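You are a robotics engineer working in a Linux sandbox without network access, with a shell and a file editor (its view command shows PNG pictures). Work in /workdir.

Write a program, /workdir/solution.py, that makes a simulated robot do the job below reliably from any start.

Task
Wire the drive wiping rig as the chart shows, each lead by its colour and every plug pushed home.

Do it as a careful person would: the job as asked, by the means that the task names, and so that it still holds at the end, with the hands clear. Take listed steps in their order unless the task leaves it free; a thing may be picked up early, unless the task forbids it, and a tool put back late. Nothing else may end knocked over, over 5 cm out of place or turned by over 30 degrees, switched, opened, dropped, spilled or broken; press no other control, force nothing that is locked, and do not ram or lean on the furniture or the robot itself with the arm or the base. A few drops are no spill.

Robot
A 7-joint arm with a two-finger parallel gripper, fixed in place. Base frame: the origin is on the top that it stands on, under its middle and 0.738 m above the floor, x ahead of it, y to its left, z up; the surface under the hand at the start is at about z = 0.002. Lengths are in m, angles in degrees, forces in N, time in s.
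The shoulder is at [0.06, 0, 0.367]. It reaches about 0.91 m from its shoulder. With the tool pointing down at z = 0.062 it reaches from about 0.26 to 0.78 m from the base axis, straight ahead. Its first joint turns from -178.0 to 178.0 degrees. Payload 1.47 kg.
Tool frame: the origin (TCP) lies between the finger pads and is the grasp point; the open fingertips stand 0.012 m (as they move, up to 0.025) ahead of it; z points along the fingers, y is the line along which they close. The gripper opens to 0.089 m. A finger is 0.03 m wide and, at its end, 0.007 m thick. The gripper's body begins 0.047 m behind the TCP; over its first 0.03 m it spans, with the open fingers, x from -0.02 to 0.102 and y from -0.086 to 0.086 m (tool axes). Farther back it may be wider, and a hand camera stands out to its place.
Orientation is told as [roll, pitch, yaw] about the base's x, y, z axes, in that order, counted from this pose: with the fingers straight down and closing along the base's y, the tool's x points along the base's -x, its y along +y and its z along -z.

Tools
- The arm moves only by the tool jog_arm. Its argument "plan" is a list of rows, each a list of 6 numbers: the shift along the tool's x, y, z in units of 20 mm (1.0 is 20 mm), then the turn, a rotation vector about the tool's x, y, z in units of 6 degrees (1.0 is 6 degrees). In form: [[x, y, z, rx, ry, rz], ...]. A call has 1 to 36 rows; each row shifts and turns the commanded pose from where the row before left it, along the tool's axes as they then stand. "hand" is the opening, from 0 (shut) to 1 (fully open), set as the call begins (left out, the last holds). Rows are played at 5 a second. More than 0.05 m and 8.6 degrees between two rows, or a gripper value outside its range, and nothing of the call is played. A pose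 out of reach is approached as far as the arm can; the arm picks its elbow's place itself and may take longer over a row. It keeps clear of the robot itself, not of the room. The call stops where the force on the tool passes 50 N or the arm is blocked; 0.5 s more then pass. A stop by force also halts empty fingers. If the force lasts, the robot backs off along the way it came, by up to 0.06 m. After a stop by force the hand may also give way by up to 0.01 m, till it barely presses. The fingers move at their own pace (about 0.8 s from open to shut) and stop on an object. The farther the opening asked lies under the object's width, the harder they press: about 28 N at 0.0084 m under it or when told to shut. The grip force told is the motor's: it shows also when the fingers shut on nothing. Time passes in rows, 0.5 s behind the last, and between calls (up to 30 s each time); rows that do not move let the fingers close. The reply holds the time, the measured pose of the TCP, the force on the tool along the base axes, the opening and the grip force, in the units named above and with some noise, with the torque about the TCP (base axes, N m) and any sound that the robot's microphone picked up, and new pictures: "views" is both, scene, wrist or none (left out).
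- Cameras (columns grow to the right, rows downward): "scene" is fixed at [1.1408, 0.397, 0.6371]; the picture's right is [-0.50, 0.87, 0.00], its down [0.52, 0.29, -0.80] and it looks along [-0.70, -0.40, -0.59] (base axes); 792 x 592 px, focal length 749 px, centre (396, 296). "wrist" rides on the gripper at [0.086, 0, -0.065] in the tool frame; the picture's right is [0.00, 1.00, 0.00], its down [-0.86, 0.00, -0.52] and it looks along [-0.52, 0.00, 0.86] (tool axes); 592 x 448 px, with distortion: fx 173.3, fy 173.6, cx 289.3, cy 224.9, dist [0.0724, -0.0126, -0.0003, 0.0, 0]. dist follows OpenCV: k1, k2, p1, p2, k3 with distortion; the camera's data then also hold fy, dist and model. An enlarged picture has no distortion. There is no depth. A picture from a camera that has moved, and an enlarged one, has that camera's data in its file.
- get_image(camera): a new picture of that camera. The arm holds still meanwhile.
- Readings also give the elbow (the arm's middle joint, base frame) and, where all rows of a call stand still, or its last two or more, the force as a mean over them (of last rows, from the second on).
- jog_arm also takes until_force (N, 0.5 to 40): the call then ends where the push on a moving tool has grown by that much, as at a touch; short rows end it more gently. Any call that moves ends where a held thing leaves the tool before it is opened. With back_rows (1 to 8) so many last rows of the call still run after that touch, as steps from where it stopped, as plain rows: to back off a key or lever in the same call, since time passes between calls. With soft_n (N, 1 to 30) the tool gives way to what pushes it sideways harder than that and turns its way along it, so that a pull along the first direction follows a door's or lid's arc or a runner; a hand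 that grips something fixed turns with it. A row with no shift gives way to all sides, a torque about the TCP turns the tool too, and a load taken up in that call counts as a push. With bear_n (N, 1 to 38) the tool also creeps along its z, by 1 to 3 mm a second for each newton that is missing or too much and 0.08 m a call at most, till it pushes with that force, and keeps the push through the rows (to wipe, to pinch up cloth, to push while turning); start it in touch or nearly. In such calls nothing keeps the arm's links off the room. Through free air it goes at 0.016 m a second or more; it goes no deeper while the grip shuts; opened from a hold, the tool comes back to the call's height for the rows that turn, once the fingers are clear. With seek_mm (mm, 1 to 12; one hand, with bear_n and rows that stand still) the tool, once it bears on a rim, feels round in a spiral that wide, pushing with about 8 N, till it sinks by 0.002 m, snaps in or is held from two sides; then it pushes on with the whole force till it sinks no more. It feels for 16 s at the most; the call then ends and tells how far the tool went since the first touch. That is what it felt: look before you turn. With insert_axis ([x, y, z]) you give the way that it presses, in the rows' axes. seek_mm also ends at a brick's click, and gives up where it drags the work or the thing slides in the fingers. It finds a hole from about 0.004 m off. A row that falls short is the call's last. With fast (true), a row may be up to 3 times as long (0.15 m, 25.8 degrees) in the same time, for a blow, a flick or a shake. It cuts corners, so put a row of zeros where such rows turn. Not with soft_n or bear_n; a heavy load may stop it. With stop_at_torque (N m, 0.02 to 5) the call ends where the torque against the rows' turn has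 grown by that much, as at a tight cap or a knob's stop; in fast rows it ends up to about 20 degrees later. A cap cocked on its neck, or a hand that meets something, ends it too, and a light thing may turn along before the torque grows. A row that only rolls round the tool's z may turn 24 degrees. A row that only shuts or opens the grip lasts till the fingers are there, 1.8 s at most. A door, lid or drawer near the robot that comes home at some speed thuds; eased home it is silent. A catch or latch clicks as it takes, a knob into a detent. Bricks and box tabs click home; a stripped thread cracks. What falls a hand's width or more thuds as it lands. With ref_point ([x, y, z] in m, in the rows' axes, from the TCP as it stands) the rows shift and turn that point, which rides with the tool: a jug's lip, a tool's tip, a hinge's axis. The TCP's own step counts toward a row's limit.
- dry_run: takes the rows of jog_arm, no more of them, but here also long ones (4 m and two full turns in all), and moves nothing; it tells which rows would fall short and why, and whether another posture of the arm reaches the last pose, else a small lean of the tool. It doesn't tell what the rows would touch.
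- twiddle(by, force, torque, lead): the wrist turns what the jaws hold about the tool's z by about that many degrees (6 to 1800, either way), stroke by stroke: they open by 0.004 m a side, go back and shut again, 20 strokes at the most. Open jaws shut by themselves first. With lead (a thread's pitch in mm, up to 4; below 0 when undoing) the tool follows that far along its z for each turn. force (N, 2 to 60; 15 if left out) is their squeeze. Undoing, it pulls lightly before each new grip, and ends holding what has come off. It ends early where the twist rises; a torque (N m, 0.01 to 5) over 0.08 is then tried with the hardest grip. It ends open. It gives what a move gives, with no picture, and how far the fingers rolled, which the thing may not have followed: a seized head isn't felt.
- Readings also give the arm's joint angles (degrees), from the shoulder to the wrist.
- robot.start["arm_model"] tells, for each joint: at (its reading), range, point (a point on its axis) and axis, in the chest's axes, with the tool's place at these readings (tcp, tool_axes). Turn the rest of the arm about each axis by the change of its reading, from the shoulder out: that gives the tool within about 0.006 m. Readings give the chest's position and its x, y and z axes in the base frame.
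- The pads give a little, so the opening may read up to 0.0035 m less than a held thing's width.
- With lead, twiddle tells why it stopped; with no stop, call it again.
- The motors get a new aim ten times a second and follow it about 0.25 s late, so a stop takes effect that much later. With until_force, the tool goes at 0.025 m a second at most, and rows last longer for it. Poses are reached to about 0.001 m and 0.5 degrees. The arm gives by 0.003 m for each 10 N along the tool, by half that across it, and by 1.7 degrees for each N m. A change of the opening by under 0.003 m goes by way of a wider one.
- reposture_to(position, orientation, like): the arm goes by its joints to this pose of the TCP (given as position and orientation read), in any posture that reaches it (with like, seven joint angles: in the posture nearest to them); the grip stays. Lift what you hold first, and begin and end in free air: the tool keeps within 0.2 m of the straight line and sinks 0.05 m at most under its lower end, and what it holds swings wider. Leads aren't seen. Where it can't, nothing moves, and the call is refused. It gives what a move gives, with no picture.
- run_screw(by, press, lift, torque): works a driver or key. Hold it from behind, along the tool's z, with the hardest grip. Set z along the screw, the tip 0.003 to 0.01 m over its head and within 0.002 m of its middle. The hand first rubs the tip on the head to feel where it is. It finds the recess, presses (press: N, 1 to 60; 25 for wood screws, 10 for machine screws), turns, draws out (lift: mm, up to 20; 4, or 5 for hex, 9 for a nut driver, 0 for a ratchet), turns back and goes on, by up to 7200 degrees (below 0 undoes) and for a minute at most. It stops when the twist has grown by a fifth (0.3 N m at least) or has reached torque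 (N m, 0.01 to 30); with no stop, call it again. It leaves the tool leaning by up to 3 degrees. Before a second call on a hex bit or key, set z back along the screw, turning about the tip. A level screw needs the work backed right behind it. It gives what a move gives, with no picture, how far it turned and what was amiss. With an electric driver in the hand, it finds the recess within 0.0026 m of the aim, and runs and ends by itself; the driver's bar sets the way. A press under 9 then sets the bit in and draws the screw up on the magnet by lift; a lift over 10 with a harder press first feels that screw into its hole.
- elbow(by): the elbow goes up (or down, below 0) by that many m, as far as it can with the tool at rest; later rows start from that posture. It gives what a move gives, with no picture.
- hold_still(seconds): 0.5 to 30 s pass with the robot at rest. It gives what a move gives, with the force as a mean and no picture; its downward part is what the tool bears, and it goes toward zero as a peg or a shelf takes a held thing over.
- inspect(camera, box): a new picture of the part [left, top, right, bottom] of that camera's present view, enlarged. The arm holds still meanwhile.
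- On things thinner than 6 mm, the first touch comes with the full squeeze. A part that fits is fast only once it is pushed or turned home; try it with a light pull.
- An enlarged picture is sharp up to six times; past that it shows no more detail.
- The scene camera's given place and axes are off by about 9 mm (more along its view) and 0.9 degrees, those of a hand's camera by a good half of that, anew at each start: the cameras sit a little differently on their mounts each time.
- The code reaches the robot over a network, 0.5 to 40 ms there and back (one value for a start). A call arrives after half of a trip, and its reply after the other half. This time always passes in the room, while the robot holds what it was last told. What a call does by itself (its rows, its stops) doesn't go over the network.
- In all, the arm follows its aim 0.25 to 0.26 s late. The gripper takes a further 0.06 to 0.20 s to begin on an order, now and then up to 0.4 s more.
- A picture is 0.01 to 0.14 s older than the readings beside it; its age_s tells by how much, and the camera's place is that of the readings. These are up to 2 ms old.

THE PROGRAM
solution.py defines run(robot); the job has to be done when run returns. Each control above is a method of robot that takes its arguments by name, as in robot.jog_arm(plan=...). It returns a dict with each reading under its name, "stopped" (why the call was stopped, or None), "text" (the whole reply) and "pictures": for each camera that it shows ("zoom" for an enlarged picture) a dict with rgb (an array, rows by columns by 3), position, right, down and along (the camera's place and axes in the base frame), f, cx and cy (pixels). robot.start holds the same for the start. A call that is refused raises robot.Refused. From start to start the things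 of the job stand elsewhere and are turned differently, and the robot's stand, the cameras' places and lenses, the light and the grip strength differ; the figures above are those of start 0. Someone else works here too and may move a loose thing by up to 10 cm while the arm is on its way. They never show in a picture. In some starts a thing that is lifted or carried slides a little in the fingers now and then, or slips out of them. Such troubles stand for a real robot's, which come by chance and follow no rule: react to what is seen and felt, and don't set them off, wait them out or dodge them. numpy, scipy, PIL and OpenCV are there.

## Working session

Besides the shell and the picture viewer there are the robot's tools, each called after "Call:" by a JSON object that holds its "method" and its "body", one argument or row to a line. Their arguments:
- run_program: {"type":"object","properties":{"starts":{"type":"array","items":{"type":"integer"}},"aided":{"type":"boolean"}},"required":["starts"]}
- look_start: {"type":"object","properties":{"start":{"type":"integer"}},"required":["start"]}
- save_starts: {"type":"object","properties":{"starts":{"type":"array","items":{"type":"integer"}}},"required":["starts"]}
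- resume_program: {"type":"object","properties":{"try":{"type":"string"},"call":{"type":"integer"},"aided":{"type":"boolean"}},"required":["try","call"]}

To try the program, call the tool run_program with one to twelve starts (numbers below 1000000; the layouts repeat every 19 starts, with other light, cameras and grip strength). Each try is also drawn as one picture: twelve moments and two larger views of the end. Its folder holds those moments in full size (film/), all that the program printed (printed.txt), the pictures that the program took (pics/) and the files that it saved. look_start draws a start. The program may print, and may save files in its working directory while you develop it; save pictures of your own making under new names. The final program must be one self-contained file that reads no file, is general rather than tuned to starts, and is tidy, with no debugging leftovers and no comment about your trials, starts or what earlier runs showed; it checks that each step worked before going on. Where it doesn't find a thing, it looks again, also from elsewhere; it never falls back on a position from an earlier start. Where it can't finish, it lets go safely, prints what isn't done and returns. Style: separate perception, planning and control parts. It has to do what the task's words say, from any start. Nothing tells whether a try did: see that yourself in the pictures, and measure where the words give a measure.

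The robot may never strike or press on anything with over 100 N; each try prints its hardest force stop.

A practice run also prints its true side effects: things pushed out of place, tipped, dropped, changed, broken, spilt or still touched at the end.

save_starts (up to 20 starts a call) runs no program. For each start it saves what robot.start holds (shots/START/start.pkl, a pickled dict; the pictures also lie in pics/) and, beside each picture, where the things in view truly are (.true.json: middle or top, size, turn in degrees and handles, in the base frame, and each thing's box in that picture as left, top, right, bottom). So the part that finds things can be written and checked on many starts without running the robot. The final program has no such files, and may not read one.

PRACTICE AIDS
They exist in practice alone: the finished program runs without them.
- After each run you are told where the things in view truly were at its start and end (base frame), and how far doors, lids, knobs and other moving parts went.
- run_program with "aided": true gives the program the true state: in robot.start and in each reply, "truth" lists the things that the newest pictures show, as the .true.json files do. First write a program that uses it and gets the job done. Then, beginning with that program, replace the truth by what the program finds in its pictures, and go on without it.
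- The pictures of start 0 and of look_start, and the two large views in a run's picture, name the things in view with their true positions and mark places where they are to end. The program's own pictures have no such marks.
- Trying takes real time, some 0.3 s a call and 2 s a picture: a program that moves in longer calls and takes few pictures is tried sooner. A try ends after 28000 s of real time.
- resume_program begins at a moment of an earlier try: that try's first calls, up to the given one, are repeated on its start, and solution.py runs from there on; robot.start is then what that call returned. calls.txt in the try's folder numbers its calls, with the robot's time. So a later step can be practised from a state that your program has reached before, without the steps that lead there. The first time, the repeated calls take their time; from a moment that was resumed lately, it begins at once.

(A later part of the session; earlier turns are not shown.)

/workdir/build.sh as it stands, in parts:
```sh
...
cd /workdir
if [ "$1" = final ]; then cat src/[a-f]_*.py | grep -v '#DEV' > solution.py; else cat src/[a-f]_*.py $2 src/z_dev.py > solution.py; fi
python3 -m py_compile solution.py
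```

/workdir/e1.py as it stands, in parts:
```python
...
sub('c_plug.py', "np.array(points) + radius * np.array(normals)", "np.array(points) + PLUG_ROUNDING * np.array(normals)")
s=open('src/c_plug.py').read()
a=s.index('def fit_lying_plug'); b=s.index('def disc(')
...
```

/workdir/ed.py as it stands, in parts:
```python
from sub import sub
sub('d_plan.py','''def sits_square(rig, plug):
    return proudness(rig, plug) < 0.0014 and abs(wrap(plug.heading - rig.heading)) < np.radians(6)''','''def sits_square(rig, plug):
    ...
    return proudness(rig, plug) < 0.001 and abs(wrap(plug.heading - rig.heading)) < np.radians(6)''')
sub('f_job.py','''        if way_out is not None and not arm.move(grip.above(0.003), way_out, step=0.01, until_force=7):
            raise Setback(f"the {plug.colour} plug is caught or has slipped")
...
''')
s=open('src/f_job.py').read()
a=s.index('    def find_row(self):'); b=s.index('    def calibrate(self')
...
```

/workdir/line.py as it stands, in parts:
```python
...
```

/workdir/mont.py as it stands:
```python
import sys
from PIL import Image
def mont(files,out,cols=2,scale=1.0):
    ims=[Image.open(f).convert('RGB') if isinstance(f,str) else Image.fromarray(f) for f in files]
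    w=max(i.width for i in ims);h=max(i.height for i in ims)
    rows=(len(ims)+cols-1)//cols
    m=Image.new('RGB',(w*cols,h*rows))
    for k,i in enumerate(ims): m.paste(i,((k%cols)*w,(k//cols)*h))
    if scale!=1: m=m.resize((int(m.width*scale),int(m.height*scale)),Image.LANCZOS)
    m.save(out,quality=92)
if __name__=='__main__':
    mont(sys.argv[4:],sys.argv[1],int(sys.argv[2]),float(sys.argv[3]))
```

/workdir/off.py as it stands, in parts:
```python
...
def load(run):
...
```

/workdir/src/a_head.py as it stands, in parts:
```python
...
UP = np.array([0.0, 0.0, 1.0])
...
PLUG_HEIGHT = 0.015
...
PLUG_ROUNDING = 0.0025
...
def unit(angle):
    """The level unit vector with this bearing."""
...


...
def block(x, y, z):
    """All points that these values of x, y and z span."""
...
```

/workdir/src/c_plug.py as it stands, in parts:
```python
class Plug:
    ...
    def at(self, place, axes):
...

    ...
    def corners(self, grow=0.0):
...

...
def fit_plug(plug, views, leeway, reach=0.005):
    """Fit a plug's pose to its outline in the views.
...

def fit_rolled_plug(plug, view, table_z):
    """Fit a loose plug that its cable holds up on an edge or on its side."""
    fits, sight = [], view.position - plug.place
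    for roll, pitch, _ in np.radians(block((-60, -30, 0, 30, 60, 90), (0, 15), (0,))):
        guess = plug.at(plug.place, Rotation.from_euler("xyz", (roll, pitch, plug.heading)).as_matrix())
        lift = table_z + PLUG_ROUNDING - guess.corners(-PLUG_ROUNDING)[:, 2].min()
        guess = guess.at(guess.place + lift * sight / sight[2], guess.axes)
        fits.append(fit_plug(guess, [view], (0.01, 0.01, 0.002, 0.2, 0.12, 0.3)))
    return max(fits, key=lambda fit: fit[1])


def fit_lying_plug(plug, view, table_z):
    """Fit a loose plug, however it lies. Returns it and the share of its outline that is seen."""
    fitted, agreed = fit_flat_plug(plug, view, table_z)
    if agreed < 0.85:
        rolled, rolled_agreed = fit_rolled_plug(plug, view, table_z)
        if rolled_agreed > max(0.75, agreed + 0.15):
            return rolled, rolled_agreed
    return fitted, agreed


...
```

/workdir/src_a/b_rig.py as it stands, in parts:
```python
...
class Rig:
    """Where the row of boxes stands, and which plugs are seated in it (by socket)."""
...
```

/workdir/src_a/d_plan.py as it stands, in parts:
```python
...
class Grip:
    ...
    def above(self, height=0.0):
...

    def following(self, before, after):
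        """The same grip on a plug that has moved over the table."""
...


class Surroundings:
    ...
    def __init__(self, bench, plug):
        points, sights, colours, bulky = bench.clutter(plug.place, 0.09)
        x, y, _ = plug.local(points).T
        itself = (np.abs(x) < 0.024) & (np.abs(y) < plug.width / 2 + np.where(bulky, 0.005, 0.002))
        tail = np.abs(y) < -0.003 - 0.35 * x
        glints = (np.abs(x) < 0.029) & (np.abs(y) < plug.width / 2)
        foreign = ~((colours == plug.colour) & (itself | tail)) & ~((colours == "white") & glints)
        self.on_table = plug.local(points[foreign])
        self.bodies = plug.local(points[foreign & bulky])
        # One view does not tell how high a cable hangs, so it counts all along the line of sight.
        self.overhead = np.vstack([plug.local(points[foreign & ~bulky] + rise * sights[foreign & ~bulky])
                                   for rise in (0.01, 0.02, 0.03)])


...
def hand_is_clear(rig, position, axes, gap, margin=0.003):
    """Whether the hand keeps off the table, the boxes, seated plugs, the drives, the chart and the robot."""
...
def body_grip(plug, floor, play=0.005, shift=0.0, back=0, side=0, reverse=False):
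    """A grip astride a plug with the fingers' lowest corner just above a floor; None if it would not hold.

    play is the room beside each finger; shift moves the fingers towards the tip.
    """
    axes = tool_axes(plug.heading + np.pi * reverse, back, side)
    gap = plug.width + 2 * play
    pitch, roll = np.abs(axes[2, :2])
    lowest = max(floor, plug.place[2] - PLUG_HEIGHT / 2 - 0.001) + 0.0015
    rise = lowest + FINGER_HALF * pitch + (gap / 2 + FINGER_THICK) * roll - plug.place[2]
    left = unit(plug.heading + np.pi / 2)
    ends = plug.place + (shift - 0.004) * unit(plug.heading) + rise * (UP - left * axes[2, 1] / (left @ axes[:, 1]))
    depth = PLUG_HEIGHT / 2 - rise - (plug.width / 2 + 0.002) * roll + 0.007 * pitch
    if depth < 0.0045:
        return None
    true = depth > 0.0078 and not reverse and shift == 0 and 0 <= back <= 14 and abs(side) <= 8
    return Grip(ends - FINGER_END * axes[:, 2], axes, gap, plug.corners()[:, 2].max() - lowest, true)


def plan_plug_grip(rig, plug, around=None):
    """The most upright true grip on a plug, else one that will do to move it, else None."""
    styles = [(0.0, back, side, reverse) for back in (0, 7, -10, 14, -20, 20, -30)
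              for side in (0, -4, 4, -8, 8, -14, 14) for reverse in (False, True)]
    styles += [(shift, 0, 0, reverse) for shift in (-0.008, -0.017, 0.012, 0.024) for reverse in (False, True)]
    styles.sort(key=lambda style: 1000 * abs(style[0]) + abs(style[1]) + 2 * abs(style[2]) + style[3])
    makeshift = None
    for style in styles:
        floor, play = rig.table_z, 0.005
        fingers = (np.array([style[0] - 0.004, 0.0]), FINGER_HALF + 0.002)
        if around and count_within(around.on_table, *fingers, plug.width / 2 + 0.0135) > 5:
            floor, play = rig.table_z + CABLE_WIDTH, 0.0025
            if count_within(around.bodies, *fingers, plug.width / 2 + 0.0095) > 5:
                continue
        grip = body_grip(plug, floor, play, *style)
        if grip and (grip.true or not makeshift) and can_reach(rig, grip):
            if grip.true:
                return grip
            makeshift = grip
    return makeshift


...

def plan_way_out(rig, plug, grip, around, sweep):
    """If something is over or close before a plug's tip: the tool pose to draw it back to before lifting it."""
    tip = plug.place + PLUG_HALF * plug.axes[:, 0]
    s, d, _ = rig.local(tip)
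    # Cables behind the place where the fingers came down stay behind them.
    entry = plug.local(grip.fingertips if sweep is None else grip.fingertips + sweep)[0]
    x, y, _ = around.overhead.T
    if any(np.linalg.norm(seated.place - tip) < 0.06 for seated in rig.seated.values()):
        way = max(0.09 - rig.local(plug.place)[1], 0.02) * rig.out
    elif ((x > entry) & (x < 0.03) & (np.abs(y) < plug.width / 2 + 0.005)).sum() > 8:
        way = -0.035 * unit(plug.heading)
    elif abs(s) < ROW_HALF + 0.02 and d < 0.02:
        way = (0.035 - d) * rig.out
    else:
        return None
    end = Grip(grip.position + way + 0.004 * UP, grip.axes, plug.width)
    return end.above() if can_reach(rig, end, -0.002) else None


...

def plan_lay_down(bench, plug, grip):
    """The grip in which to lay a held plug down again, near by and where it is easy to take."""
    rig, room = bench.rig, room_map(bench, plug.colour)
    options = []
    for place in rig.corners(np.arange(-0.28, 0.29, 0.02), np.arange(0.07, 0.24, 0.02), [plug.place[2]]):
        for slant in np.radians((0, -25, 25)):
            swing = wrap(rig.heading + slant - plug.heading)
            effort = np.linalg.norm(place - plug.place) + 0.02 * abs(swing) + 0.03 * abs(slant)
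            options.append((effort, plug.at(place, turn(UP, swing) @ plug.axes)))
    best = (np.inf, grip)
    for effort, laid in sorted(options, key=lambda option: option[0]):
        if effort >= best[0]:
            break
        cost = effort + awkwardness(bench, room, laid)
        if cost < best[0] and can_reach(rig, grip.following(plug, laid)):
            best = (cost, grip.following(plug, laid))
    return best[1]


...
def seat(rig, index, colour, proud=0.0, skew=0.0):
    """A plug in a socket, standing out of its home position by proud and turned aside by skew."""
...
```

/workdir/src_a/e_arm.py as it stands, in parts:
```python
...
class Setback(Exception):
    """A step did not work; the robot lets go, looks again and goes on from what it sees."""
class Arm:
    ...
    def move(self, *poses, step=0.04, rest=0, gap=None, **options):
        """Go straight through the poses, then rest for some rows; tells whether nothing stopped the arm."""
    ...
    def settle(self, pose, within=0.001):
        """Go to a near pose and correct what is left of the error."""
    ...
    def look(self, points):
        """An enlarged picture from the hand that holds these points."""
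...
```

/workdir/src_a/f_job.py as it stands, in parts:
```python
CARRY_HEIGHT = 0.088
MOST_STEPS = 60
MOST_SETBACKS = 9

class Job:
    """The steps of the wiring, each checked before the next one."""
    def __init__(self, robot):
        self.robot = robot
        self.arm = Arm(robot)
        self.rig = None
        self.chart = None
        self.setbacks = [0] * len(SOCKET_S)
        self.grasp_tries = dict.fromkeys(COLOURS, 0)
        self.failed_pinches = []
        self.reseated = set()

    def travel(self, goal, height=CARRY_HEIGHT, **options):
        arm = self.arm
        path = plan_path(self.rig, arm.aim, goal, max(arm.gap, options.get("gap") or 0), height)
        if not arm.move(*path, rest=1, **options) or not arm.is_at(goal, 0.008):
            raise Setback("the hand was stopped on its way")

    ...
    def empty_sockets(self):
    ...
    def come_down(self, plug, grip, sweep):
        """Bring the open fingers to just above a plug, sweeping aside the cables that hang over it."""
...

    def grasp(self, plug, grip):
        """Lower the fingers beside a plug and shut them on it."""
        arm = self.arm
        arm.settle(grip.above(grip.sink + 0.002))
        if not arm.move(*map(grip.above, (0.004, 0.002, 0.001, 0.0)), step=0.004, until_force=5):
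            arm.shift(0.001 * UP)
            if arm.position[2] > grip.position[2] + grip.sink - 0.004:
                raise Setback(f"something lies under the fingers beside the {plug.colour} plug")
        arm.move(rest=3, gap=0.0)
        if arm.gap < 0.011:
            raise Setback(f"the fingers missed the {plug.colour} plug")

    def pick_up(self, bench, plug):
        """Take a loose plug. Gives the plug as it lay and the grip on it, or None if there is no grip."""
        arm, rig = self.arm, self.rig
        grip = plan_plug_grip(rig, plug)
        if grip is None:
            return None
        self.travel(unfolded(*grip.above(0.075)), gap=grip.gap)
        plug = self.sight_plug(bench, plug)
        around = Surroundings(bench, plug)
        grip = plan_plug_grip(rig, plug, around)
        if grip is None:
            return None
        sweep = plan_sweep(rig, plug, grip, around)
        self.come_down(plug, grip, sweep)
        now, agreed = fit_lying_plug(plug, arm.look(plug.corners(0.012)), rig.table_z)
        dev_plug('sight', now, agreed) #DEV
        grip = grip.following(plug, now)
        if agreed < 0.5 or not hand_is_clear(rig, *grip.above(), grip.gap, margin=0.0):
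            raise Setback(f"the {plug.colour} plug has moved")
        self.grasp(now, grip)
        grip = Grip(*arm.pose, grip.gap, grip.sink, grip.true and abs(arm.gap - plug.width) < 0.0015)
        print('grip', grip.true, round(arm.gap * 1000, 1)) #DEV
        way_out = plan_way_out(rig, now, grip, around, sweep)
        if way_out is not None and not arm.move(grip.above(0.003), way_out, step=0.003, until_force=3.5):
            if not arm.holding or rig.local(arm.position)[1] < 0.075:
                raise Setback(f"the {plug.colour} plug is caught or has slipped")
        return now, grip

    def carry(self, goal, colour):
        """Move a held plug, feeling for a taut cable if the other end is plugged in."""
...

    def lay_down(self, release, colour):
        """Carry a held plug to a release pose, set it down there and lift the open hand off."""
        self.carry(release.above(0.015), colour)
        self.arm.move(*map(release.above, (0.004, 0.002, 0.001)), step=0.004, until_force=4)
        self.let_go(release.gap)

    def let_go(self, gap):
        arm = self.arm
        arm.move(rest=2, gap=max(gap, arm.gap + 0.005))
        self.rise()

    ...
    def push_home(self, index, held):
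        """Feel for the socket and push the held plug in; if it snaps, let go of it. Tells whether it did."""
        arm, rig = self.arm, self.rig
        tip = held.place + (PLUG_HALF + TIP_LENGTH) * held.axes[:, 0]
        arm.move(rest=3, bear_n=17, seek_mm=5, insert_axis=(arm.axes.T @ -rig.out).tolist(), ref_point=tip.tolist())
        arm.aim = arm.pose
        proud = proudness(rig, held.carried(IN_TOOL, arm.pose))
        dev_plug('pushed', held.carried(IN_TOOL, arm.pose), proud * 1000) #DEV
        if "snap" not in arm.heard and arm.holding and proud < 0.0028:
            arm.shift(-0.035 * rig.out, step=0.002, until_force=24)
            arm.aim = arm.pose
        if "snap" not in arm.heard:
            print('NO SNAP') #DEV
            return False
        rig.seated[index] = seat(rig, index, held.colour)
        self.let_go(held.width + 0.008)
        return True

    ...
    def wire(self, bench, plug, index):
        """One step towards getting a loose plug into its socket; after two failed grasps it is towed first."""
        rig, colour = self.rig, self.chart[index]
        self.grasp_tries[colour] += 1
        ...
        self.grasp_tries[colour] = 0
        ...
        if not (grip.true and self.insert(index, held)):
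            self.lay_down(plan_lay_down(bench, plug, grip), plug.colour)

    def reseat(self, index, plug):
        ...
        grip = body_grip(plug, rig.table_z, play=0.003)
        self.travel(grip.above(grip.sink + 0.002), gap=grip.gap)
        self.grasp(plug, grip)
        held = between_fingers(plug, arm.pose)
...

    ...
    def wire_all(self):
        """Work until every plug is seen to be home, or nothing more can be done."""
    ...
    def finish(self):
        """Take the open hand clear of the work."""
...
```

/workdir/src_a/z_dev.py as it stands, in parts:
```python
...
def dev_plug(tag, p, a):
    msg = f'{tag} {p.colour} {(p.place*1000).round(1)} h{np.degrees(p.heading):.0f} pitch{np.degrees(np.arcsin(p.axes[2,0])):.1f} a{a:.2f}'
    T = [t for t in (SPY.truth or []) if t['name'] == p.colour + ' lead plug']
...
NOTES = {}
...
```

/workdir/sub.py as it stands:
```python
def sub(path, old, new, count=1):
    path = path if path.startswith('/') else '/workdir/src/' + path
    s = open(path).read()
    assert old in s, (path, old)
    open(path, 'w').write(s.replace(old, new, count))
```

View /workdir/v/m.jpg

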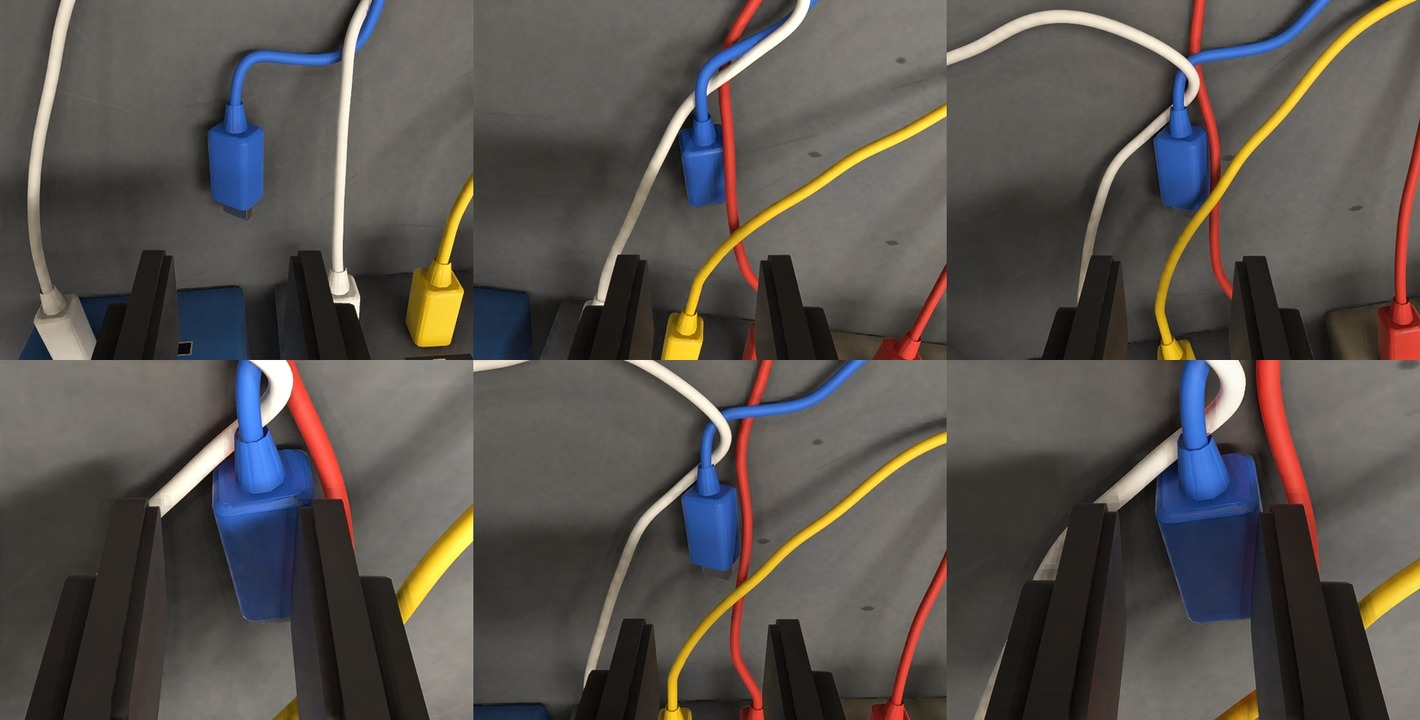

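```bash
cd /workdir && cat > e2.py <<'EOF'
from sub import sub
s=open('src/c_plug.py').read()
a=s.index('def fit_rolled_plug'); b=s.index('def fit_lying_plug')
s=s[:a]+'''def resting(plug, view, table_z):
    """A plug moved along the line of sight to where it rests on the table."""
    sight = view.position - plug.place
    lift = table_z + PLUG_ROUNDING - plug.corners(-PLUG_ROUNDING)[:, 2].min()
    return plug.at(plug.place + lift * sight / sight[2], plug.axes)


def fit_rolled_plug(plug, view, table_z):
    """Fit a loose plug that its cable holds up on an edge or on its side."""
    guesses = [plug.at(plug.place, Rotation.from_euler("xyz", angles).as_matrix())
               for angles in block(np.radians((-60, -30, 0, 30, 60, 90)), np.radians((0, 15)), (plug.heading,))]
    fitted, agreed = max((fit_plug(resting(guess, view, table_z), [view], (0.01, 0.01, 0.002, 0.2, 0.12, 0.3))
                          for guess in guesses), key=lambda fit: fit[1])
    return resting(fitted, view, table_z), agreed


'''+s[b:]
open('src/c_plug.py','w').write(s)

sub('d_plan.py', "(np.abs(y) < plug.width / 2 + np.where(bulky", "(np.abs(y) < plug.breadth / 2 + np.where(bulky")
sub('d_plan.py', "glints = (np.abs(x) < 0.029) & (np.abs(y) < plug.width / 2)", "glints = (np.abs(x) < 0.029) & (np.abs(y) < plug.breadth / 2)")
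sub('d_plan.py', "gap = plug.width + 2 * play", "gap = plug.breadth + 2 * play")
sub('d_plan.py', '''    """The most upright true grip on a plug, else one that will do to move it, else None."""
''', '''    """The true grip that meets a plug most squarely, else one that will do to move it, else None."""
    lean = np.clip(np.degrees(plug.roll), -8, 8) if abs(plug.roll) < np.radians(55) else 0.0
''')
sub('d_plan.py', "abs(style[1]) + 2 * abs(style[2]) + style[3])", "abs(style[1]) + 2 * abs(style[2] - lean) + style[3])")
sub('d_plan.py', "*fingers, plug.width / 2 + 0.0135)", "*fingers, plug.breadth / 2 + 0.0135)")
sub('d_plan.py', "*fingers, plug.width / 2 + 0.0095)", "*fingers, plug.breadth / 2 + 0.0095)")
sub('d_plan.py', '''def plan_lay_down(bench, plug, grip):
    """The grip in which to lay a held plug down again, near by and where it is easy to take."""''',
'''def plan_lay_down(bench, plug, grip, shunned):
    """The grip in which to lay a held plug down again: near by, easy to take and off the shunned places."""''')
sub('d_plan.py', '''0.03 * abs(slant)
''', '''0.03 * abs(slant)
            effort += sum(4 * max(0.0, 0.05 - np.linalg.norm((place - spot)[:2])) for spot in shunned)
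''')
sub('f_job.py', "MOST_STEPS = 60\nMOST_SETBACKS = 9", "MOST_STEPS = 80\nMOST_SETBACKS = 20")
sub('f_job.py', """        self.failed_pinches = []
""", """        self.failed_pinches = []
        self.laid_at = []
""")
sub('f_job.py', '''    def grasp(self, plug, grip):''', '''    def line_up(self, plug, grip):
        """From just above a plug, follow it if it has shifted. Gives the plug and the grip as they are now."""
        arm = self.arm
        for _ in range(3):
            now, agreed = fit_lying_plug(plug, arm.look(plug.corners(0.012)), self.rig.table_z)
            dev_plug('sight', now, agreed) #DEV
            shifted = np.linalg.norm((now.place - plug.place)[:2]) > 0.003
            plug, grip = now, grip.following(plug, now)
            if agreed < 0.5 or not hand_is_clear(self.rig, *grip.above(), grip.gap, margin=0.0):
                raise Setback(f"the {plug.colour} plug has moved")
            arm.settle(grip.above(grip.sink + 0.002))
            if not shifted:
                break
        return plug, grip

    def grasp(self, plug, grip):''')
sub('f_job.py', '''        arm = self.arm
        arm.settle(grip.above(grip.sink + 0.002))
        if not arm.move(*map(grip.above, (0.004''', '''        arm = self.arm
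        if not arm.move(*map(grip.above, (0.004''')
sub('f_job.py', '''        now, agreed = fit_lying_plug(plug, arm.look(plug.corners(0.012)), rig.table_z)
        dev_plug('sight', now, agreed) #DEV
        grip = grip.following(plug, now)
        if agreed < 0.5 or not hand_is_clear(rig, *grip.above(), grip.gap, margin=0.0):
            raise Setback(f"the {plug.colour} plug has moved")
        self.grasp(now, grip)
''', '''        plug, grip = self.line_up(plug, grip)
        self.grasp(plug, grip)
''')
sub('f_job.py', "plan_way_out(rig, now, grip", "plan_way_out(rig, plug, grip")
sub('f_job.py', "        return now, grip\n", "        return plug, grip\n")
sub('f_job.py', '''        self.travel(grip.above(grip.sink + 0.002), gap=grip.gap)
        self.grasp(plug, grip)''', '''        self.come_down(plug, grip, None)
        arm.settle(grip.above(grip.sink + 0.002))
        self.grasp(plug, grip)''')
s=open('src/f_job.py').read()
a=s.index('    def lay_down'); b=s.index('    def let_go')
s=s[:a]+'''    def lay_down(self, bench, plug, grip):
        """Set a held plug down where it can be taken anew, and lift the open hand off."""
        arm = self.arm
        release = plan_lay_down(bench, plug, grip, self.laid_at)
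        self.laid_at.append(release.fingertips)
        self.carry(release.above(0.015), plug.colour)
        arm.move(*map(release.above, (0.004, 0.002, 0.001)), step=0.004, until_force=4)
        if plug.kind == "data" and abs(plug.roll) > np.radians(20) and abs(arm.gap - PLUG_HEIGHT) < 0.0015:
            self.tip_over(plug, grip, release)
        self.let_go(release.gap)

    def tip_over(self, plug, grip, release):
        """With one finger, roll a plug that has been set down on its narrow side back to lie flat."""
        arm = self.arm
        print('The TIP OVER') #DEV
        aside = -np.sign(plug.roll) * release.axes @ grip.axes.T @ unit(plug.heading + np.pi / 2)
        start = release.position + (self.rig.table_z + 0.012 - release.fingertips[2]) * UP
        path = [(start + push * aside + rise * UP, release.axes) for push, rise in ((0, 0), (0.005, 0), (0.018, 0.005))]
        if all(hand_is_clear(self.rig, *pose, 0.028) for pose in path):
            arm.move(rest=2, gap=0.028)
            arm.move(*path, step=0.002, until_force=4)

'''+s[b:]
open('src/f_job.py','w').write(s)
sub('f_job.py', "self.lay_down(plan_lay_down(bench, plug, grip), plug.colour)", "self.lay_down(bench, plug, grip)")
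sub('f_job.py', '''        self.let_go(held.width + 0.008)
''', '''        self.laid_at.clear()
        self.let_go(held.width + 0.008)
''')
sub('z_dev.py', "pitch{np.degrees(np.arcsin(p.axes[2,0])):.1f} a", "pitch{np.degrees(np.arcsin(p.axes[2,0])):.1f} roll{np.degrees(p.roll):.0f} a")
EOF
python3 e2.py; cat > mkresume2.py <<'EOF'
import pickle,subprocess,json,numpy as np,sys
rp,mount=pickle.load(open('cal190320.pkl','rb'))
open('src/r_resume.py','w').write(f'''
def run(robot):
    robot.start = robot.jog_arm(plan=[[0]*6], views='wrist')
    job = Job(robot); arm = job.arm
    rig = job.rig = Rig(*{rp.tolist()})
    arm.mount = np.array({mount.tolist()})
    arm.shut = robot.start['gripper_force'] > 5
    NOTES.update(rig=job.rig.params, mount=job.arm.mount, camera_place=job.arm.camera_place)
    job.chart = ['white','blue','white','yellow','red','red','blue','green','green','yellow']
    for i in [0,2,3,4,5,6,7,8,9]: rig.seated[i] = seat(rig, i, job.chart[i])
    job.wire_all()
    print('All ten' if not job.empty_sockets() else 'Not done', job.empty_sockets())
    job.finish()
''')
subprocess.run(['./build.sh','dev','src/r_resume.py'])
EOF
python3 mkresume2.py; grep -n inspect runs/016_start190320/calls.txt | tail -32 | awk '{printf "%s ", $1}'; echo; ls runs/016_start190320/pics/*zoom.png | tail -32 | xargs -n1 basename | cut -c1-3 | tr '\n' ' '
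```

```text
211:211 213:213 215:215 217:217 226:226 228:228 230:230 232:232 234:234 236:236 238:238 240:240 242:242 253:253 255:255 257:257 261:261 264:264 266:266 268:268 270:270 280:280 282:282 284:284 288:288 291:291 293:293 295:295 299:299 306:306 308:308 310:310 
246 248 250 252 262 264 266 268 270 273 275 277 279 291 293 295 299 302 305 307 309 320 322 324 328 331 333 335 340 347 349 351 
```

```bash
cd /workdir && python3 -c "
from sub import sub
sub('f_job.py','aside = -np.sign(plug.roll)','aside = np.sign(plug.roll)')" && python3 mkresume2.py
```

```text
(no output)
```

Call:
{"method": "resume_program", "body": {
  "try": "016_start190320",
  "call": 224,
  "aided": true
}}

```text
start 190320: the program ran to its end; ended at 996 s after 357 calls; force stops 0; side effects: none; picture: runs/017_start190320/film.png
truly, at the start (base frame, m): green data lead middle [0.793, 0.107, 0.005]; green lead plug middle [0.842, -0.017, 0.01], turned -175.0 degrees; green lead plug middle [0.766, -0.024, 0.01], turned -175.0 degrees; yellow power lead middle [0.669, 0.077, 0.005]; yellow lead plug middle [0.694, -0.054, 0.01], turned 174.0 degrees; yellow lead plug middle [0.618, -0.046, 0.01], turned 174.0 degrees; red power lead middle [0.519, 0.125, 0.005]; red lead plug middle [0.565, -0.001, 0.01], turned -176.0 degrees; red lead plug middle [0.489, -0.005, 0.01], turned -176.0 degrees; blue data lead middle [0.382, 0.073, 0.005]; blue lead plug middle [0.432, -0.05, 0.01], turned -175.0 degrees; blue lead plug middle [0.356, -0.057, 0.01], turned -174.0 degrees; white power lead middle [0.343, 0.064, 0.006]; white lead plug middle [0.307, -0.068, 0.01], turned 151.0 degrees; white lead plug middle [0.245, -0.021, 0.01], turned 149.0 degrees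; wiring chart middle [0.493, -0.357, 0.135], turned 180.0 degrees
truly, at the end (base frame, m): green data lead middle [0.667, 0.024, 0.017]; green lead plug middle [0.703, -0.101, 0.038], turned -180.0 degrees; green lead plug middle [0.633, -0.101, 0.037], turned 179.0 degrees; yellow power lead middle [0.601, 0.002, 0.02]; yellow lead plug middle [0.747, -0.102, 0.038], turned -179.0 degrees; yellow lead plug middle [0.459, -0.102, 0.038], turned 179.0 degrees; red power lead middle [0.522, 0.023, 0.015]; red lead plug middle [0.557, -0.102, 0.038], turned -180.0 degrees; red lead plug middle [0.497, -0.102, 0.038], turned -180.0 degrees; blue data lead middle [0.573, 0.016, 0.019]; blue lead plug middle [0.598, -0.1, 0.038], turned 170.0 degrees; blue lead plug middle [0.572, -0.012, 0.014], turned 165.0 degrees; white power lead middle [0.429, -0.014, 0.028]; white lead plug middle [0.422, -0.1, 0.038], turned 177.0 degrees; white lead plug middle [0.309, -0.1, 0.038], turned 173.0 degrees; wiring chart middle [0.493, -0.357, 0.135], turned 180.0 degrees
```

Call:
{"method": "resume_program", "body": {
  "try": "016_start190320",
  "call": 262,
  "aided": true
}}

```text
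start 190320: the program ran to its end; ended at 514 s after 52 calls; force stops 0; side effects: none; picture: runs/018_start190320/film.png
truly, at the start (base frame, m): green data lead middle [0.793, 0.107, 0.005]; green lead plug middle [0.842, -0.017, 0.01], turned -175.0 degrees; green lead plug middle [0.766, -0.024, 0.01], turned -175.0 degrees; yellow power lead middle [0.669, 0.077, 0.005]; yellow lead plug middle [0.694, -0.054, 0.01], turned 174.0 degrees; yellow lead plug middle [0.618, -0.046, 0.01], turned 174.0 degrees; red power lead middle [0.519, 0.125, 0.005]; red lead plug middle [0.565, -0.001, 0.01], turned -176.0 degrees; red lead plug middle [0.489, -0.005, 0.01], turned -176.0 degrees; blue data lead middle [0.382, 0.073, 0.005]; blue lead plug middle [0.432, -0.05, 0.01], turned -175.0 degrees; blue lead plug middle [0.356, -0.057, 0.01], turned -174.0 degrees; white power lead middle [0.343, 0.064, 0.006]; white lead plug middle [0.307, -0.068, 0.01], turned 151.0 degrees; white lead plug middle [0.245, -0.021, 0.01], turned 149.0 degrees; wiring chart middle [0.493, -0.357, 0.135], turned 180.0 degrees
truly, at the end (base frame, m): green data lead middle [0.657, 0.023, 0.017]; green lead plug middle [0.703, -0.101, 0.038], turned -180.0 degrees; green lead plug middle [0.633, -0.101, 0.037], turned -179.0 degrees; yellow power lead middle [0.604, 0.002, 0.022]; yellow lead plug middle [0.747, -0.102, 0.038], turned -179.0 degrees; yellow lead plug middle [0.459, -0.102, 0.038], turned 180.0 degrees; red power lead middle [0.503, 0.019, 0.016]; red lead plug middle [0.557, -0.102, 0.038], turned -180.0 degrees; red lead plug middle [0.497, -0.102, 0.038], turned -179.0 degrees; blue data lead middle [0.484, 0.002, 0.019]; blue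 lead plug middle [0.595, -0.101, 0.038], turned -180.0 degrees; blue lead plug middle [0.351, -0.101, 0.038], turned 180.0 degrees; white power lead middle [0.392, 0.017, 0.018]; white lead plug middle [0.421, -0.101, 0.037], turned 179.0 degrees; white lead plug middle [0.307, -0.102, 0.038], turned 180.0 degrees; wiring chart middle [0.493, -0.357, 0.135], turned 180.0 degrees
```

```bash
cd /workdir; python3 line.py 017 018; head -90 runs/017_start190320/out.txt | cut -c1-220
```

```text
017_start190320 | b1#5 sweep makeshift 22.5 | b1#24 makeshift 22.9 | b1#40 makeshift 23.5 | b1#55 sweep {Setback: the blue plug has moved.} | b1#66 sweep {Setback: something lies under the fingers beside the blue plug.} repost | b1#83 tow {Setback: the blue cable is caught or has slipped.} | b1#99 sweep makeshift 15.1 {The TIP OVER} | b1#121 sweep makeshift 15.4 {The TIP OVER} | b1#147 sweep makeshift 15.1 {The TIP OVER} | b1#172 sweep makeshift 15.1 {Setback: the hand was stopped on its way.} | b1#192 sweep makeshift 15.3 {The TIP OVER} | b1#212 sweep makeshift 14.9 {The TIP OVER} repost | b1#235 sweep {Setback: the blue plug has moved.} | b1#246 sweep makeshift 15.3 {The TIP OVER} | b1#267 sweep makeshift 23.2 {Setback: the hand was stopped on its way.} | b1#286 {Setback: the blue plug is not where it was seen.} | b1#292 {Setback: the blue plug is not where it was seen.} | b1#298 tow {Setback: the blue cable is caught or has slipped.} | b1#315 sweep makeshift 15.0 {Setback: the hand was stopped on its way.} | b1#336 sweep makeshift 14.9 {The TIP OVER} {Not done [1]} {real time 950}
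018_start190320 | b1#5 sweep {The red plug in socket 5 is seated anew.} POP#37 {All ten []} {real time 98}
  #1 <module>/_run_code t378 p[385.3 -31.9  88.7] o[0.0, 0.0, -89.9] F[-0.   0.2  0. ] g28.0 j-10,-100 
  #2 travel/survey t380 p[388.8  21.1 236.6] o[-0.1, 0.0, -89.9] F[ 0.7  0.7 -0.1] g30.0 j-6,-84 
  #3 survey/search inspect 
  #4 travel/survey t383 p[687.9  21.5 235. ] o[-0.2, 0.1, -89.9] F[ 0.3 -0.2 -0.5] g30.0 j-6,-90 
  #5 survey/search inspect 
  costs [('b', 1, np.float64(-0.13))]
STEP blue 1 [-142.   73.    8.] phi -6.0
  #6 travel/pick_up t386 p[384.8 -36.6 101.1] o[0.0, 0.1, -96.0] F[-0.1 -0.1 -0.2] g28.4 j-8,-93 
  #7 sight_plug/pick_up inspect 
sight blue [385.  -35.2  11.2] h-94 pitch2.4 roll37 a0.96 | err [-1.3 -0.5 -1.6] h266.0 tilt90
sweep [ -0. -10.   0.]
  #8 travel/come_down t388 p[372.9 -29.5  88.4] o[8.0, -0.1, -94.5] F[0.3 0.  0. ] g0.3 j-2,-98 
  #9 come_down/pick_up t391 p[382.5 -29.5  53.4] o[8.0, -0.1, -94.6] F[-0.6  0.2  0.1] g0.3 j4,-98 
  #10 come_down/pick_up t392 p[382.6 -29.5  53.4] o[8.0, -0.1, -94.6] F[-0.2  0.   0.2] g30.7 j4,-98 
  #11 line_up/pick_up inspect 
sight blue [385.2 -36.2  10.7] h-95 pitch3.6 roll37 a0.88 | err [-0.3 -0.1 -2. ] h266.0 tilt90
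  #12 settle/line_up t393 p[383.  -30.7  52.2] o[8.0, -0.1, -94.6] F[-0.2 -0.5  0.9] g30.7 j4,-98 
  #13 settle/line_up t394 p[382.8 -31.6  53.3] o[8.0, -0.1, -94.6] F[0.8 0.  0.5] g30.7 j4,-98 
  #14 grasp/pick_up t396 p[382.5 -31.5  32.2] o[8.0, -0.1, -94.6] F[ 0.  -1.2 -1.2] g30.7 j4,-98 
  #15 grasp/pick_up t398 p[382.5 -31.5  32.2] o[8.0, -0.1, -94.6] F[0.1 0.  0.1] g22.5 j4,-98 
grip False 22.5
  #16 pick_up/wire t401 p[385.4   3.6  35.7] o[8.0, -0.1, -94.6] F[ 0.5 -1.2 -0.7] g22.5 j3,-94 
  #17 travel/carry t406 p[382.3 -16.3  47.5] o[8.0, -0.2, -90.0] F[-0.7 -0.3  0.5] g22.5 j7,-105 
  #18 lay_down/wire t408 p[384.  -17.6  33.8] o[8.0, -0.2, -90.0] F[0.8 1.  0.5] g22.5 j7,-105 
  #19 let_go/lay_down t409 p[383.9 -17.6  33.8] o[8.0, -0.2, -90.0] F[ 0.  -0.2  0. ] g31.2 j7,-105 
  #20 rise/let_go t411 p[383.4 -18.2  88. ] o[8.0, -0.2, -90.0] F[-0.4  0.6 -0.8] g31.2 j-1,-103 
  #21 travel/survey t413 p[385.3  21.  236.5] o[0.2, 0.3, -89.8] F[-0.4  0.4  0.8] g30.0 j-11,-83 
  #22 survey/search inspect 
  #23 travel/survey t416 p[686.   22.1 234.6] o[-0.1, 0.3, -89.8] F[ 0.2  0.2 -0.5] g30.0 j-11,-92 
  #24 survey/search inspect 
  costs [('b', 1, np.float64(0.02))]
STEP blue 1 [-143.   82.    8.] phi -2.0
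  #25 travel/pick_up t419 p[382.  -24.5 102.1] o[-0.1, 0.3, -91.9] F[ 0.6  0.1 -0.7] g27.8 j-12,-96 
  #26 sight_plug/pick_up inspect 
sight blue [384.  -25.5  11.4] h-90 pitch2.8 roll41 a0.96 | err [-1.  -0.1 -1.4] h269.0 tilt90
  #27 travel/come_down t421 p[381.4 -21.5  53.2] o[7.9, 0.0, -90.7] F[ 0.9 -0.9 -0.4] g31.6 j8,-108 
  #28 line_up/pick_up inspect 
sight blue [384.1 -26.2  10.6] h-91 pitch3.6 roll41 a0.86 | err [-0.3  0.  -2.1] h269.0 tilt90
  #29 settle/line_up t422 p[381.3 -21.6  53.4] o[7.9, -0.1, -90.7] F[-0.3  0.7  0.6] g31.6 j8,-108 
  #30 grasp/pick_up t424 p[380.9 -22.5  32.5] o[7.9, 0.0, -90.7] F[-0.1 -0.3 -0.9] g31.6 j10,-108 
  #31 grasp/pick_up t426 p[380.9 -22.5  32.5] o[7.9, 0.0, -90.7] F[-0.2  0.   0.2] g22.9 j10,-108 
grip False 22.9
  #32 pick_up/wire t429 p[382.8  12.1  37. ] o[7.9, -0.1, -90.7] F[ 0.2 -0.7 -1.5] g22.9 j9,-104 
  #33 travel/carry t434 p[382.9  40.9  46.7] o[8.1, 0.2, -90.2] F[-0.4  0.1  0. ] g22.9 j5,-96 
  #34 lay_down/wire t436 p[381.4  42.7  33.4] o[8.0, -0.1, -89.8] F[0.2 0.1 0.5] g22.9 j5,-96 
  #35 let_go/lay_down t438 p[381.3  43.   33.4] o[8.0, 0.0, -89.8] F[-0.2  0.  -0.2] g31.6 j5,-96 
  #36 rise/let_go t439 p[381.4  42.9  88.2] o[8.0, 0.0, -89.8] F[-0.8 -0.5 -0.2] g31.6 j-14,-94 
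  #37 travel/survey t440 p[386.   21.3 235.9] o[-0.1, -0.1, -89.9] F[-0.8 -0.2  0. ] g29.5 j-29,-75 
  #38 survey/search inspect 
  #39 travel/survey t443 p[687.   20.5 236.7] o[-0.2, -0.2, -90.0] F[0.1 0.3 0.4] g29.5 j-29,-99 
  #40 survey/search inspect 
  costs [('b', 1, np.float64(0.17))]
STEP blue 1 [-151.  140.    8.] phi -30.0
  #41 travel/pick_up t447 p[377.5  33.5 101.9] o[-0.1, 0.1, -119.9] F[-1.  -0.6  0.1] g27.2 j-36,-62 
  #42 sight_plug/pick_up inspect 
sight blue [376.9  30.8  11.5] h-119 pitch2.4 roll51 a0.95 | err [-0.6 -0.6 -2.4] h241.0 tilt90
  #43 travel/come_down t449 p[377.   35.2  53.8] o[7.9, 0.0, -118.6] F[ 0.6 -0.1  0. ] g30.4 j-14,-60 
  #44 line_up/pick_up inspect 
sight blue [377.1  29.8  10.8] h-119 pitch3.3 roll51 a0.86 | err [ 0.1 -0.  -3. ] h241.0 tilt90
  #45 settle/line_up t450 p[377.   35.2  53.9] o[7.9, 0.0, -119.1] F[-0.9 -0.5 -0.1] g30.4 j-14,-60 
  #46 grasp/pick_up t452 p[377.5  34.1  32.7] o[7.9, 0.0, -119.1] F[-0.4 -0.2  0.7] g30.4 j-8,-59 
  #47 grasp/pick_up t453 p[377.6  34.1  32.7] o[7.9, 0.0, -119.1] F[0.  0.1 0.4] g23.5 j-8,-59 
grip False 23.5
  #48 travel/carry t463 p[443.9 122.7  46.5] o[8.1, 0.1, -90.1] F[-0.5 -1.9 -0.4] g23.1 j-7,-83 
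  #49 lay_down/wire t464 p[443.6 122.7  34.4] o[8.1, 0.0, -90.1] F[ 0.  -1.8  0.4] g23.1 j-6,-83 
  #50 let_go/lay_down t466 p[443.5 122.6  33.6] o[8.1, 0.0, -90.2] F[-0.4 -0.4  0.6] g30.7 j-6,-83 
  #51 rise/let_go t467 p[443.6 123.5  88.1] o[8.1, 0.0, -90.1] F[ 1.5 -0.3  0.3] g30.7 j-18,-82 
  #52 travel/survey t469 p[386.4  20.7 238. ] o[0.0, -0.2, -89.9] F[ 0.5 -0.1 -0.4] g29.6 j-31,-74 
  #53 survey/search inspect 
  #54 travel/survey t472 p[686.1  21.3 234.4] o[-0.1, -0.2, -89.9] F[-0.4 -1.  -0.7] g29.6 j-31,-100 
  #55 survey/search inspect 
  costs [('b', 1, np.float64(0.32))]
STEP blue 1 [-87. 224.   8.] phi -38.0
  #56 travel/pick_up t474 p[440.4 114.5 101.7] o[0.0, 0.0, -127.9] F[-0.2 -0.1 -0.5] g27.7 j-37,-56 
  #57 sight_plug/pick_up inspect 
sight blue [439.6 111.7  10.1] h-126 pitch-0.8 roll80 a0.94 | err [-0.8 -0.6 -2.9] h220.0 tilt87
sweep [ -0. -18.   0.]
  #58 travel/come_down t476 p[427.7 125.7  83.2] o[0.0, 0.1, -125.5] F[ 0.  -0.2  0.4] g0.0 j-32,-59 
  #59 come_down/pick_up t480 p[443.7 116.3  46.5] o[0.0, 0.1, -125.5] F[-0.8 -0.2  0.1] g0.0 j-24,-67 
  #60 come_down/pick_up t481 p[443.7 116.4  46.8] o[0.0, 0.1, -125.5] F[-0.4  0.1  0.7] g22.1 j-24,-66 
  #61 line_up/pick_up inspect 
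sight blue [445.8 115.5  11.7] h-126 pitch7.7 roll80 a0.25 | err [ -6.3 -13.1  -0.7] h229.0 tilt90
Setback: the blue plug has moved.
  #62 rise/recover t482 p[442.9 116.4  89.3] o[0.0, 0.1, -125.5] F[-0.1  0.1  0.3] g22.1 j-34,-60 
  #63 travel/survey t484 p[385.9  21.1 235.5] o[-0.2, -0.2, -89.8] F[0.5 0.1 0.3] g29.9 j-46,-66 
  #64 survey/search inspect 
  #65 travel/survey t487 p[685.   22.3 235.6] o[-0.2, 0.1, -89.9] F[ 0.1  0.2 -0.2] g29.9 j-43,-105 
  #66 survey/search inspect 
  costs [('b', 1, np.float64(0.47))]
STEP blue 1 [-82. 224.   8.] phi -46.0
```

```bash
cd /workdir && grep -E "^sight|^grip|TIP|Setback|^tow|lay_down/wire" runs/017_start190320/out.txt | cut -c1-135 | sed -n 14,90p; ls runs/017_start190320/map_*.png | head -12 | xargs python3 mont.py v/m.jpg 4 0.4
```

```text
sight blue [445.8 115.5  11.7] h-126 pitch7.7 roll80 a0.25 | err [ -6.3 -13.1  -0.7] h229.0 tilt90
Setback: the blue plug has moved.
sight blue [445.2 111.9  10.6] h-135 pitch2.6 roll79 a0.94 | err [-1.2 -1.3 -1.2] h224.0 tilt90
sight blue [444.8 111.6  10.4] h-135 pitch1.7 roll79 a0.93 | err [-0.7 -1.3 -1.5] h225.0 tilt90
Setback: something lies under the fingers beside the blue plug.
tow [ 16. 186.  25.] [40. 69.  0.]
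Setback: the blue cable is caught or has slipped.
sight blue [427.7 111.6   9.9] h-137 pitch-2.6 roll-89 a0.94 | err [-2.1 -0.1 -1.3] h196.0 tilt90
sight blue [427.1 111.1   9. ] h-137 pitch1.2 roll-89 a0.94 | err [-1.2 -0.2 -1.9] h196.0 tilt90
grip False 15.1
  #113 lay_down/wire t568 p[446.6  22.   34.5] o[0.3, 0.1, -89.7] F[-1.2 -0.3  2.3] g15.1 j-11,-108 {'stopped': 'stopped in row 5: the 
The TIP OVER
sight blue [435.6  29.   10.2] h-94 pitch3.7 roll-88 a0.94 | err [-0.4 -0.8 -3.5] h11.0 tilt99
sight blue [438.3  34.8  18.5] h-92 pitch-10.6 roll-88 a0.63 | err [-4.3 -1.   1.7] h-81.0 tilt96
sight blue [435.6  32.6  11.7] h-100 pitch8.1 roll-88 a0.95 | err [-1.  -1.4 -1.7] h4.0 tilt98
sight blue [436.6  32.   10.8] h-100 pitch9.8 roll-88 a0.90 | err [-0.5 -0.3 -2.4] h5.0 tilt98
grip False 15.4
  #139 lay_down/wire t608 p[405.7 102.7  35.4] o[0.1, -0.2, -89.9] F[ 0.3 -1.5  0.1] g15.3 j-11,-97 
The TIP OVER
sight blue [397.6  94.   10.3] h-112 pitch-2.9 roll85 a0.94 | err [ 0.5 -1.  -5. ] h200.0 tilt84
sight blue [395.2  78.7  -5.5] h-112 pitch-3.7 roll85 a0.73 | err [ 15.6  -2.9 -21.8] h249.0 tilt90
sight blue [398.3  88.7  11. ] h-107 pitch-8.5 roll86 a0.92 | err [ 0.8 -0.8 -3.6] h196.0 tilt78
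sight blue [398.1  90.2  11.8] h-106 pitch-6.5 roll86 a0.99 | err [ 0.4 -1.1 -2.7] h199.0 tilt81
grip False 15.1
  #164 lay_down/wire t648 p[525.6  63.3  34.8] o[-0.1, -0.1, -90.0] F[-0.7 -1.6  0.6] g14.8 j-22,-107 
The TIP OVER
sight blue [512.   59.9  11.3] h-84 pitch1.7 roll57 a0.86 | err [-1.5 -0.4 -2.6] h-85.0 tilt90
sight blue [511.6  61.1  11.6] h-85 pitch6.6 roll57 a0.77 | err [-2.7 -0.7 -1.9] h-85.0 tilt90
grip False 15.1
Setback: the hand was stopped on its way.
sight blue [503.7  73.9  15.5] h-105 pitch-32.0 roll88 a0.96 | err [-0.3  0.6  1.2] h256.0 tilt90
sight blue [503.4  74.5  12.3] h-104 pitch-16.2 roll88 a0.94 | err [-0.3  0.3 -0.9] h256.0 tilt90
grip False 15.3
  #204 lay_down/wire t718 p[506.6  42.6  34.3] o[-0.3, -0.1, -90.0] F[0.2 0.8 0. ] g14.8 j-31,-118 
The TIP OVER
sight blue [513.9  54.2  11. ] h-88 pitch1.1 roll61 a0.83 | err [-0.7 -0.9 -2.9] h-88.0 tilt90
sight blue [513.   53.8  10.6] h-88 pitch3.4 roll61 a0.69 | err [-0.3 -0.8 -3.2] h-88.0 tilt90
grip False 14.9
  #224 lay_down/wire t756 p[446.2  82.4  33.2] o[0.1, 0.0, -89.8] F[ 0.7 -0.6  1.3] g14.4 j-34,-121 
The TIP OVER
sight blue [458.8  85.1  11.1] h-72 pitch4.4 roll79 a0.85 | err [ 2.1 -0.5 -7.6] h-15.0 tilt107
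sight blue [448.3  96.6  -5.3] h-76 pitch-9.3 roll78 a0.19 | err [-11.5  17.5 -23. ] h56.0 tilt103
Setback: the blue plug has moved.
sight blue [454.7  86.   13.7] h-78 pitch19.5 roll86 a0.92 | err [ 0.  -0.4 -3.8] h-3.0 tilt110
sight blue [455.6  86.8  15.7] h-78 pitch14.9 roll86 a0.85 | err [-1.6 -0.2 -2.1] h-5.0 tilt107
grip False 15.3
  #259 lay_down/wire t819 p[464.4 123.4  34.5] o[-0.5, 0.1, -90.3] F[-0.5 -1.7  1.2] g14.9 j1,-72 {'stopped': 'stopped in row 5: the fo
The TIP OVER
sight blue [475.8 115.8  15.8] h-76 pitch25.3 roll45 a0.83 | err [ 0.1 -0.3 -4.2] h-52.0 tilt116
sight blue [476.  115.9  16.3] h-76 pitch26.8 roll46 a0.72 | err [-0.  -0.  -3.7] h-52.0 tilt116
grip False 23.2
Setback: the hand was stopped on its way.
sight blue [532.7 108.7   7.7] h26 pitch0.0 roll0 a0.27 | err [  2.2   9.7 -23.3] h219.0 tilt134
Setback: the blue plug is not where it was seen.
sight blue [532.6 109.    7.7] h27 pitch0.0 roll0 a0.23 | err [  2.4  10.  -23.3] h219.0 tilt134
Setback: the blue plug is not where it was seen.
tow [ 57. 133.  25.] [80.  0.  0.]
Setback: the blue cable is caught or has slipped.
sight blue [519.  125.3  15.5] h156 pitch-31.8 roll-88 a0.98 | err [-0.5 -0.1  2.1] h179.0 tilt90
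sight blue [515.2 127.5  11.4] h156 pitch-29.8 roll-88 a0.92 | err [ 3.9 -0.5 -1.8] h179.0 tilt90
sight blue [514.7 127.5   9.7] h155 pitch-28.2 roll-89 a0.96 | err [ 4.5 -0.3 -3.4] h179.0 tilt90
grip False 15.0
Setback: the hand was stopped on its way.
sight blue [533.3 112.   11.8] h168 pitch-9.9 roll85 a0.91 | err [-2.  -0.4 -1. ] h80.0 tilt87
sight blue [530.4 113.7   7.9] h170 pitch0.9 roll86 a0.91 | err [ 1.2 -1.3 -4. ] h80.0 tilt87
sight blue [530.9 113.2   8. ] h169 pitch3.9 roll86 a0.90 | err [ 0.7 -1.  -3.7] h80.0 tilt87
grip False 14.9
  #351 lay_down/wire t988 p[586.2 -17.6  37.3] o[0.2, 0.3, -90.2] F[0.4 0.4 0.5] g14.9 j28,-66 
The TIP OVER
```

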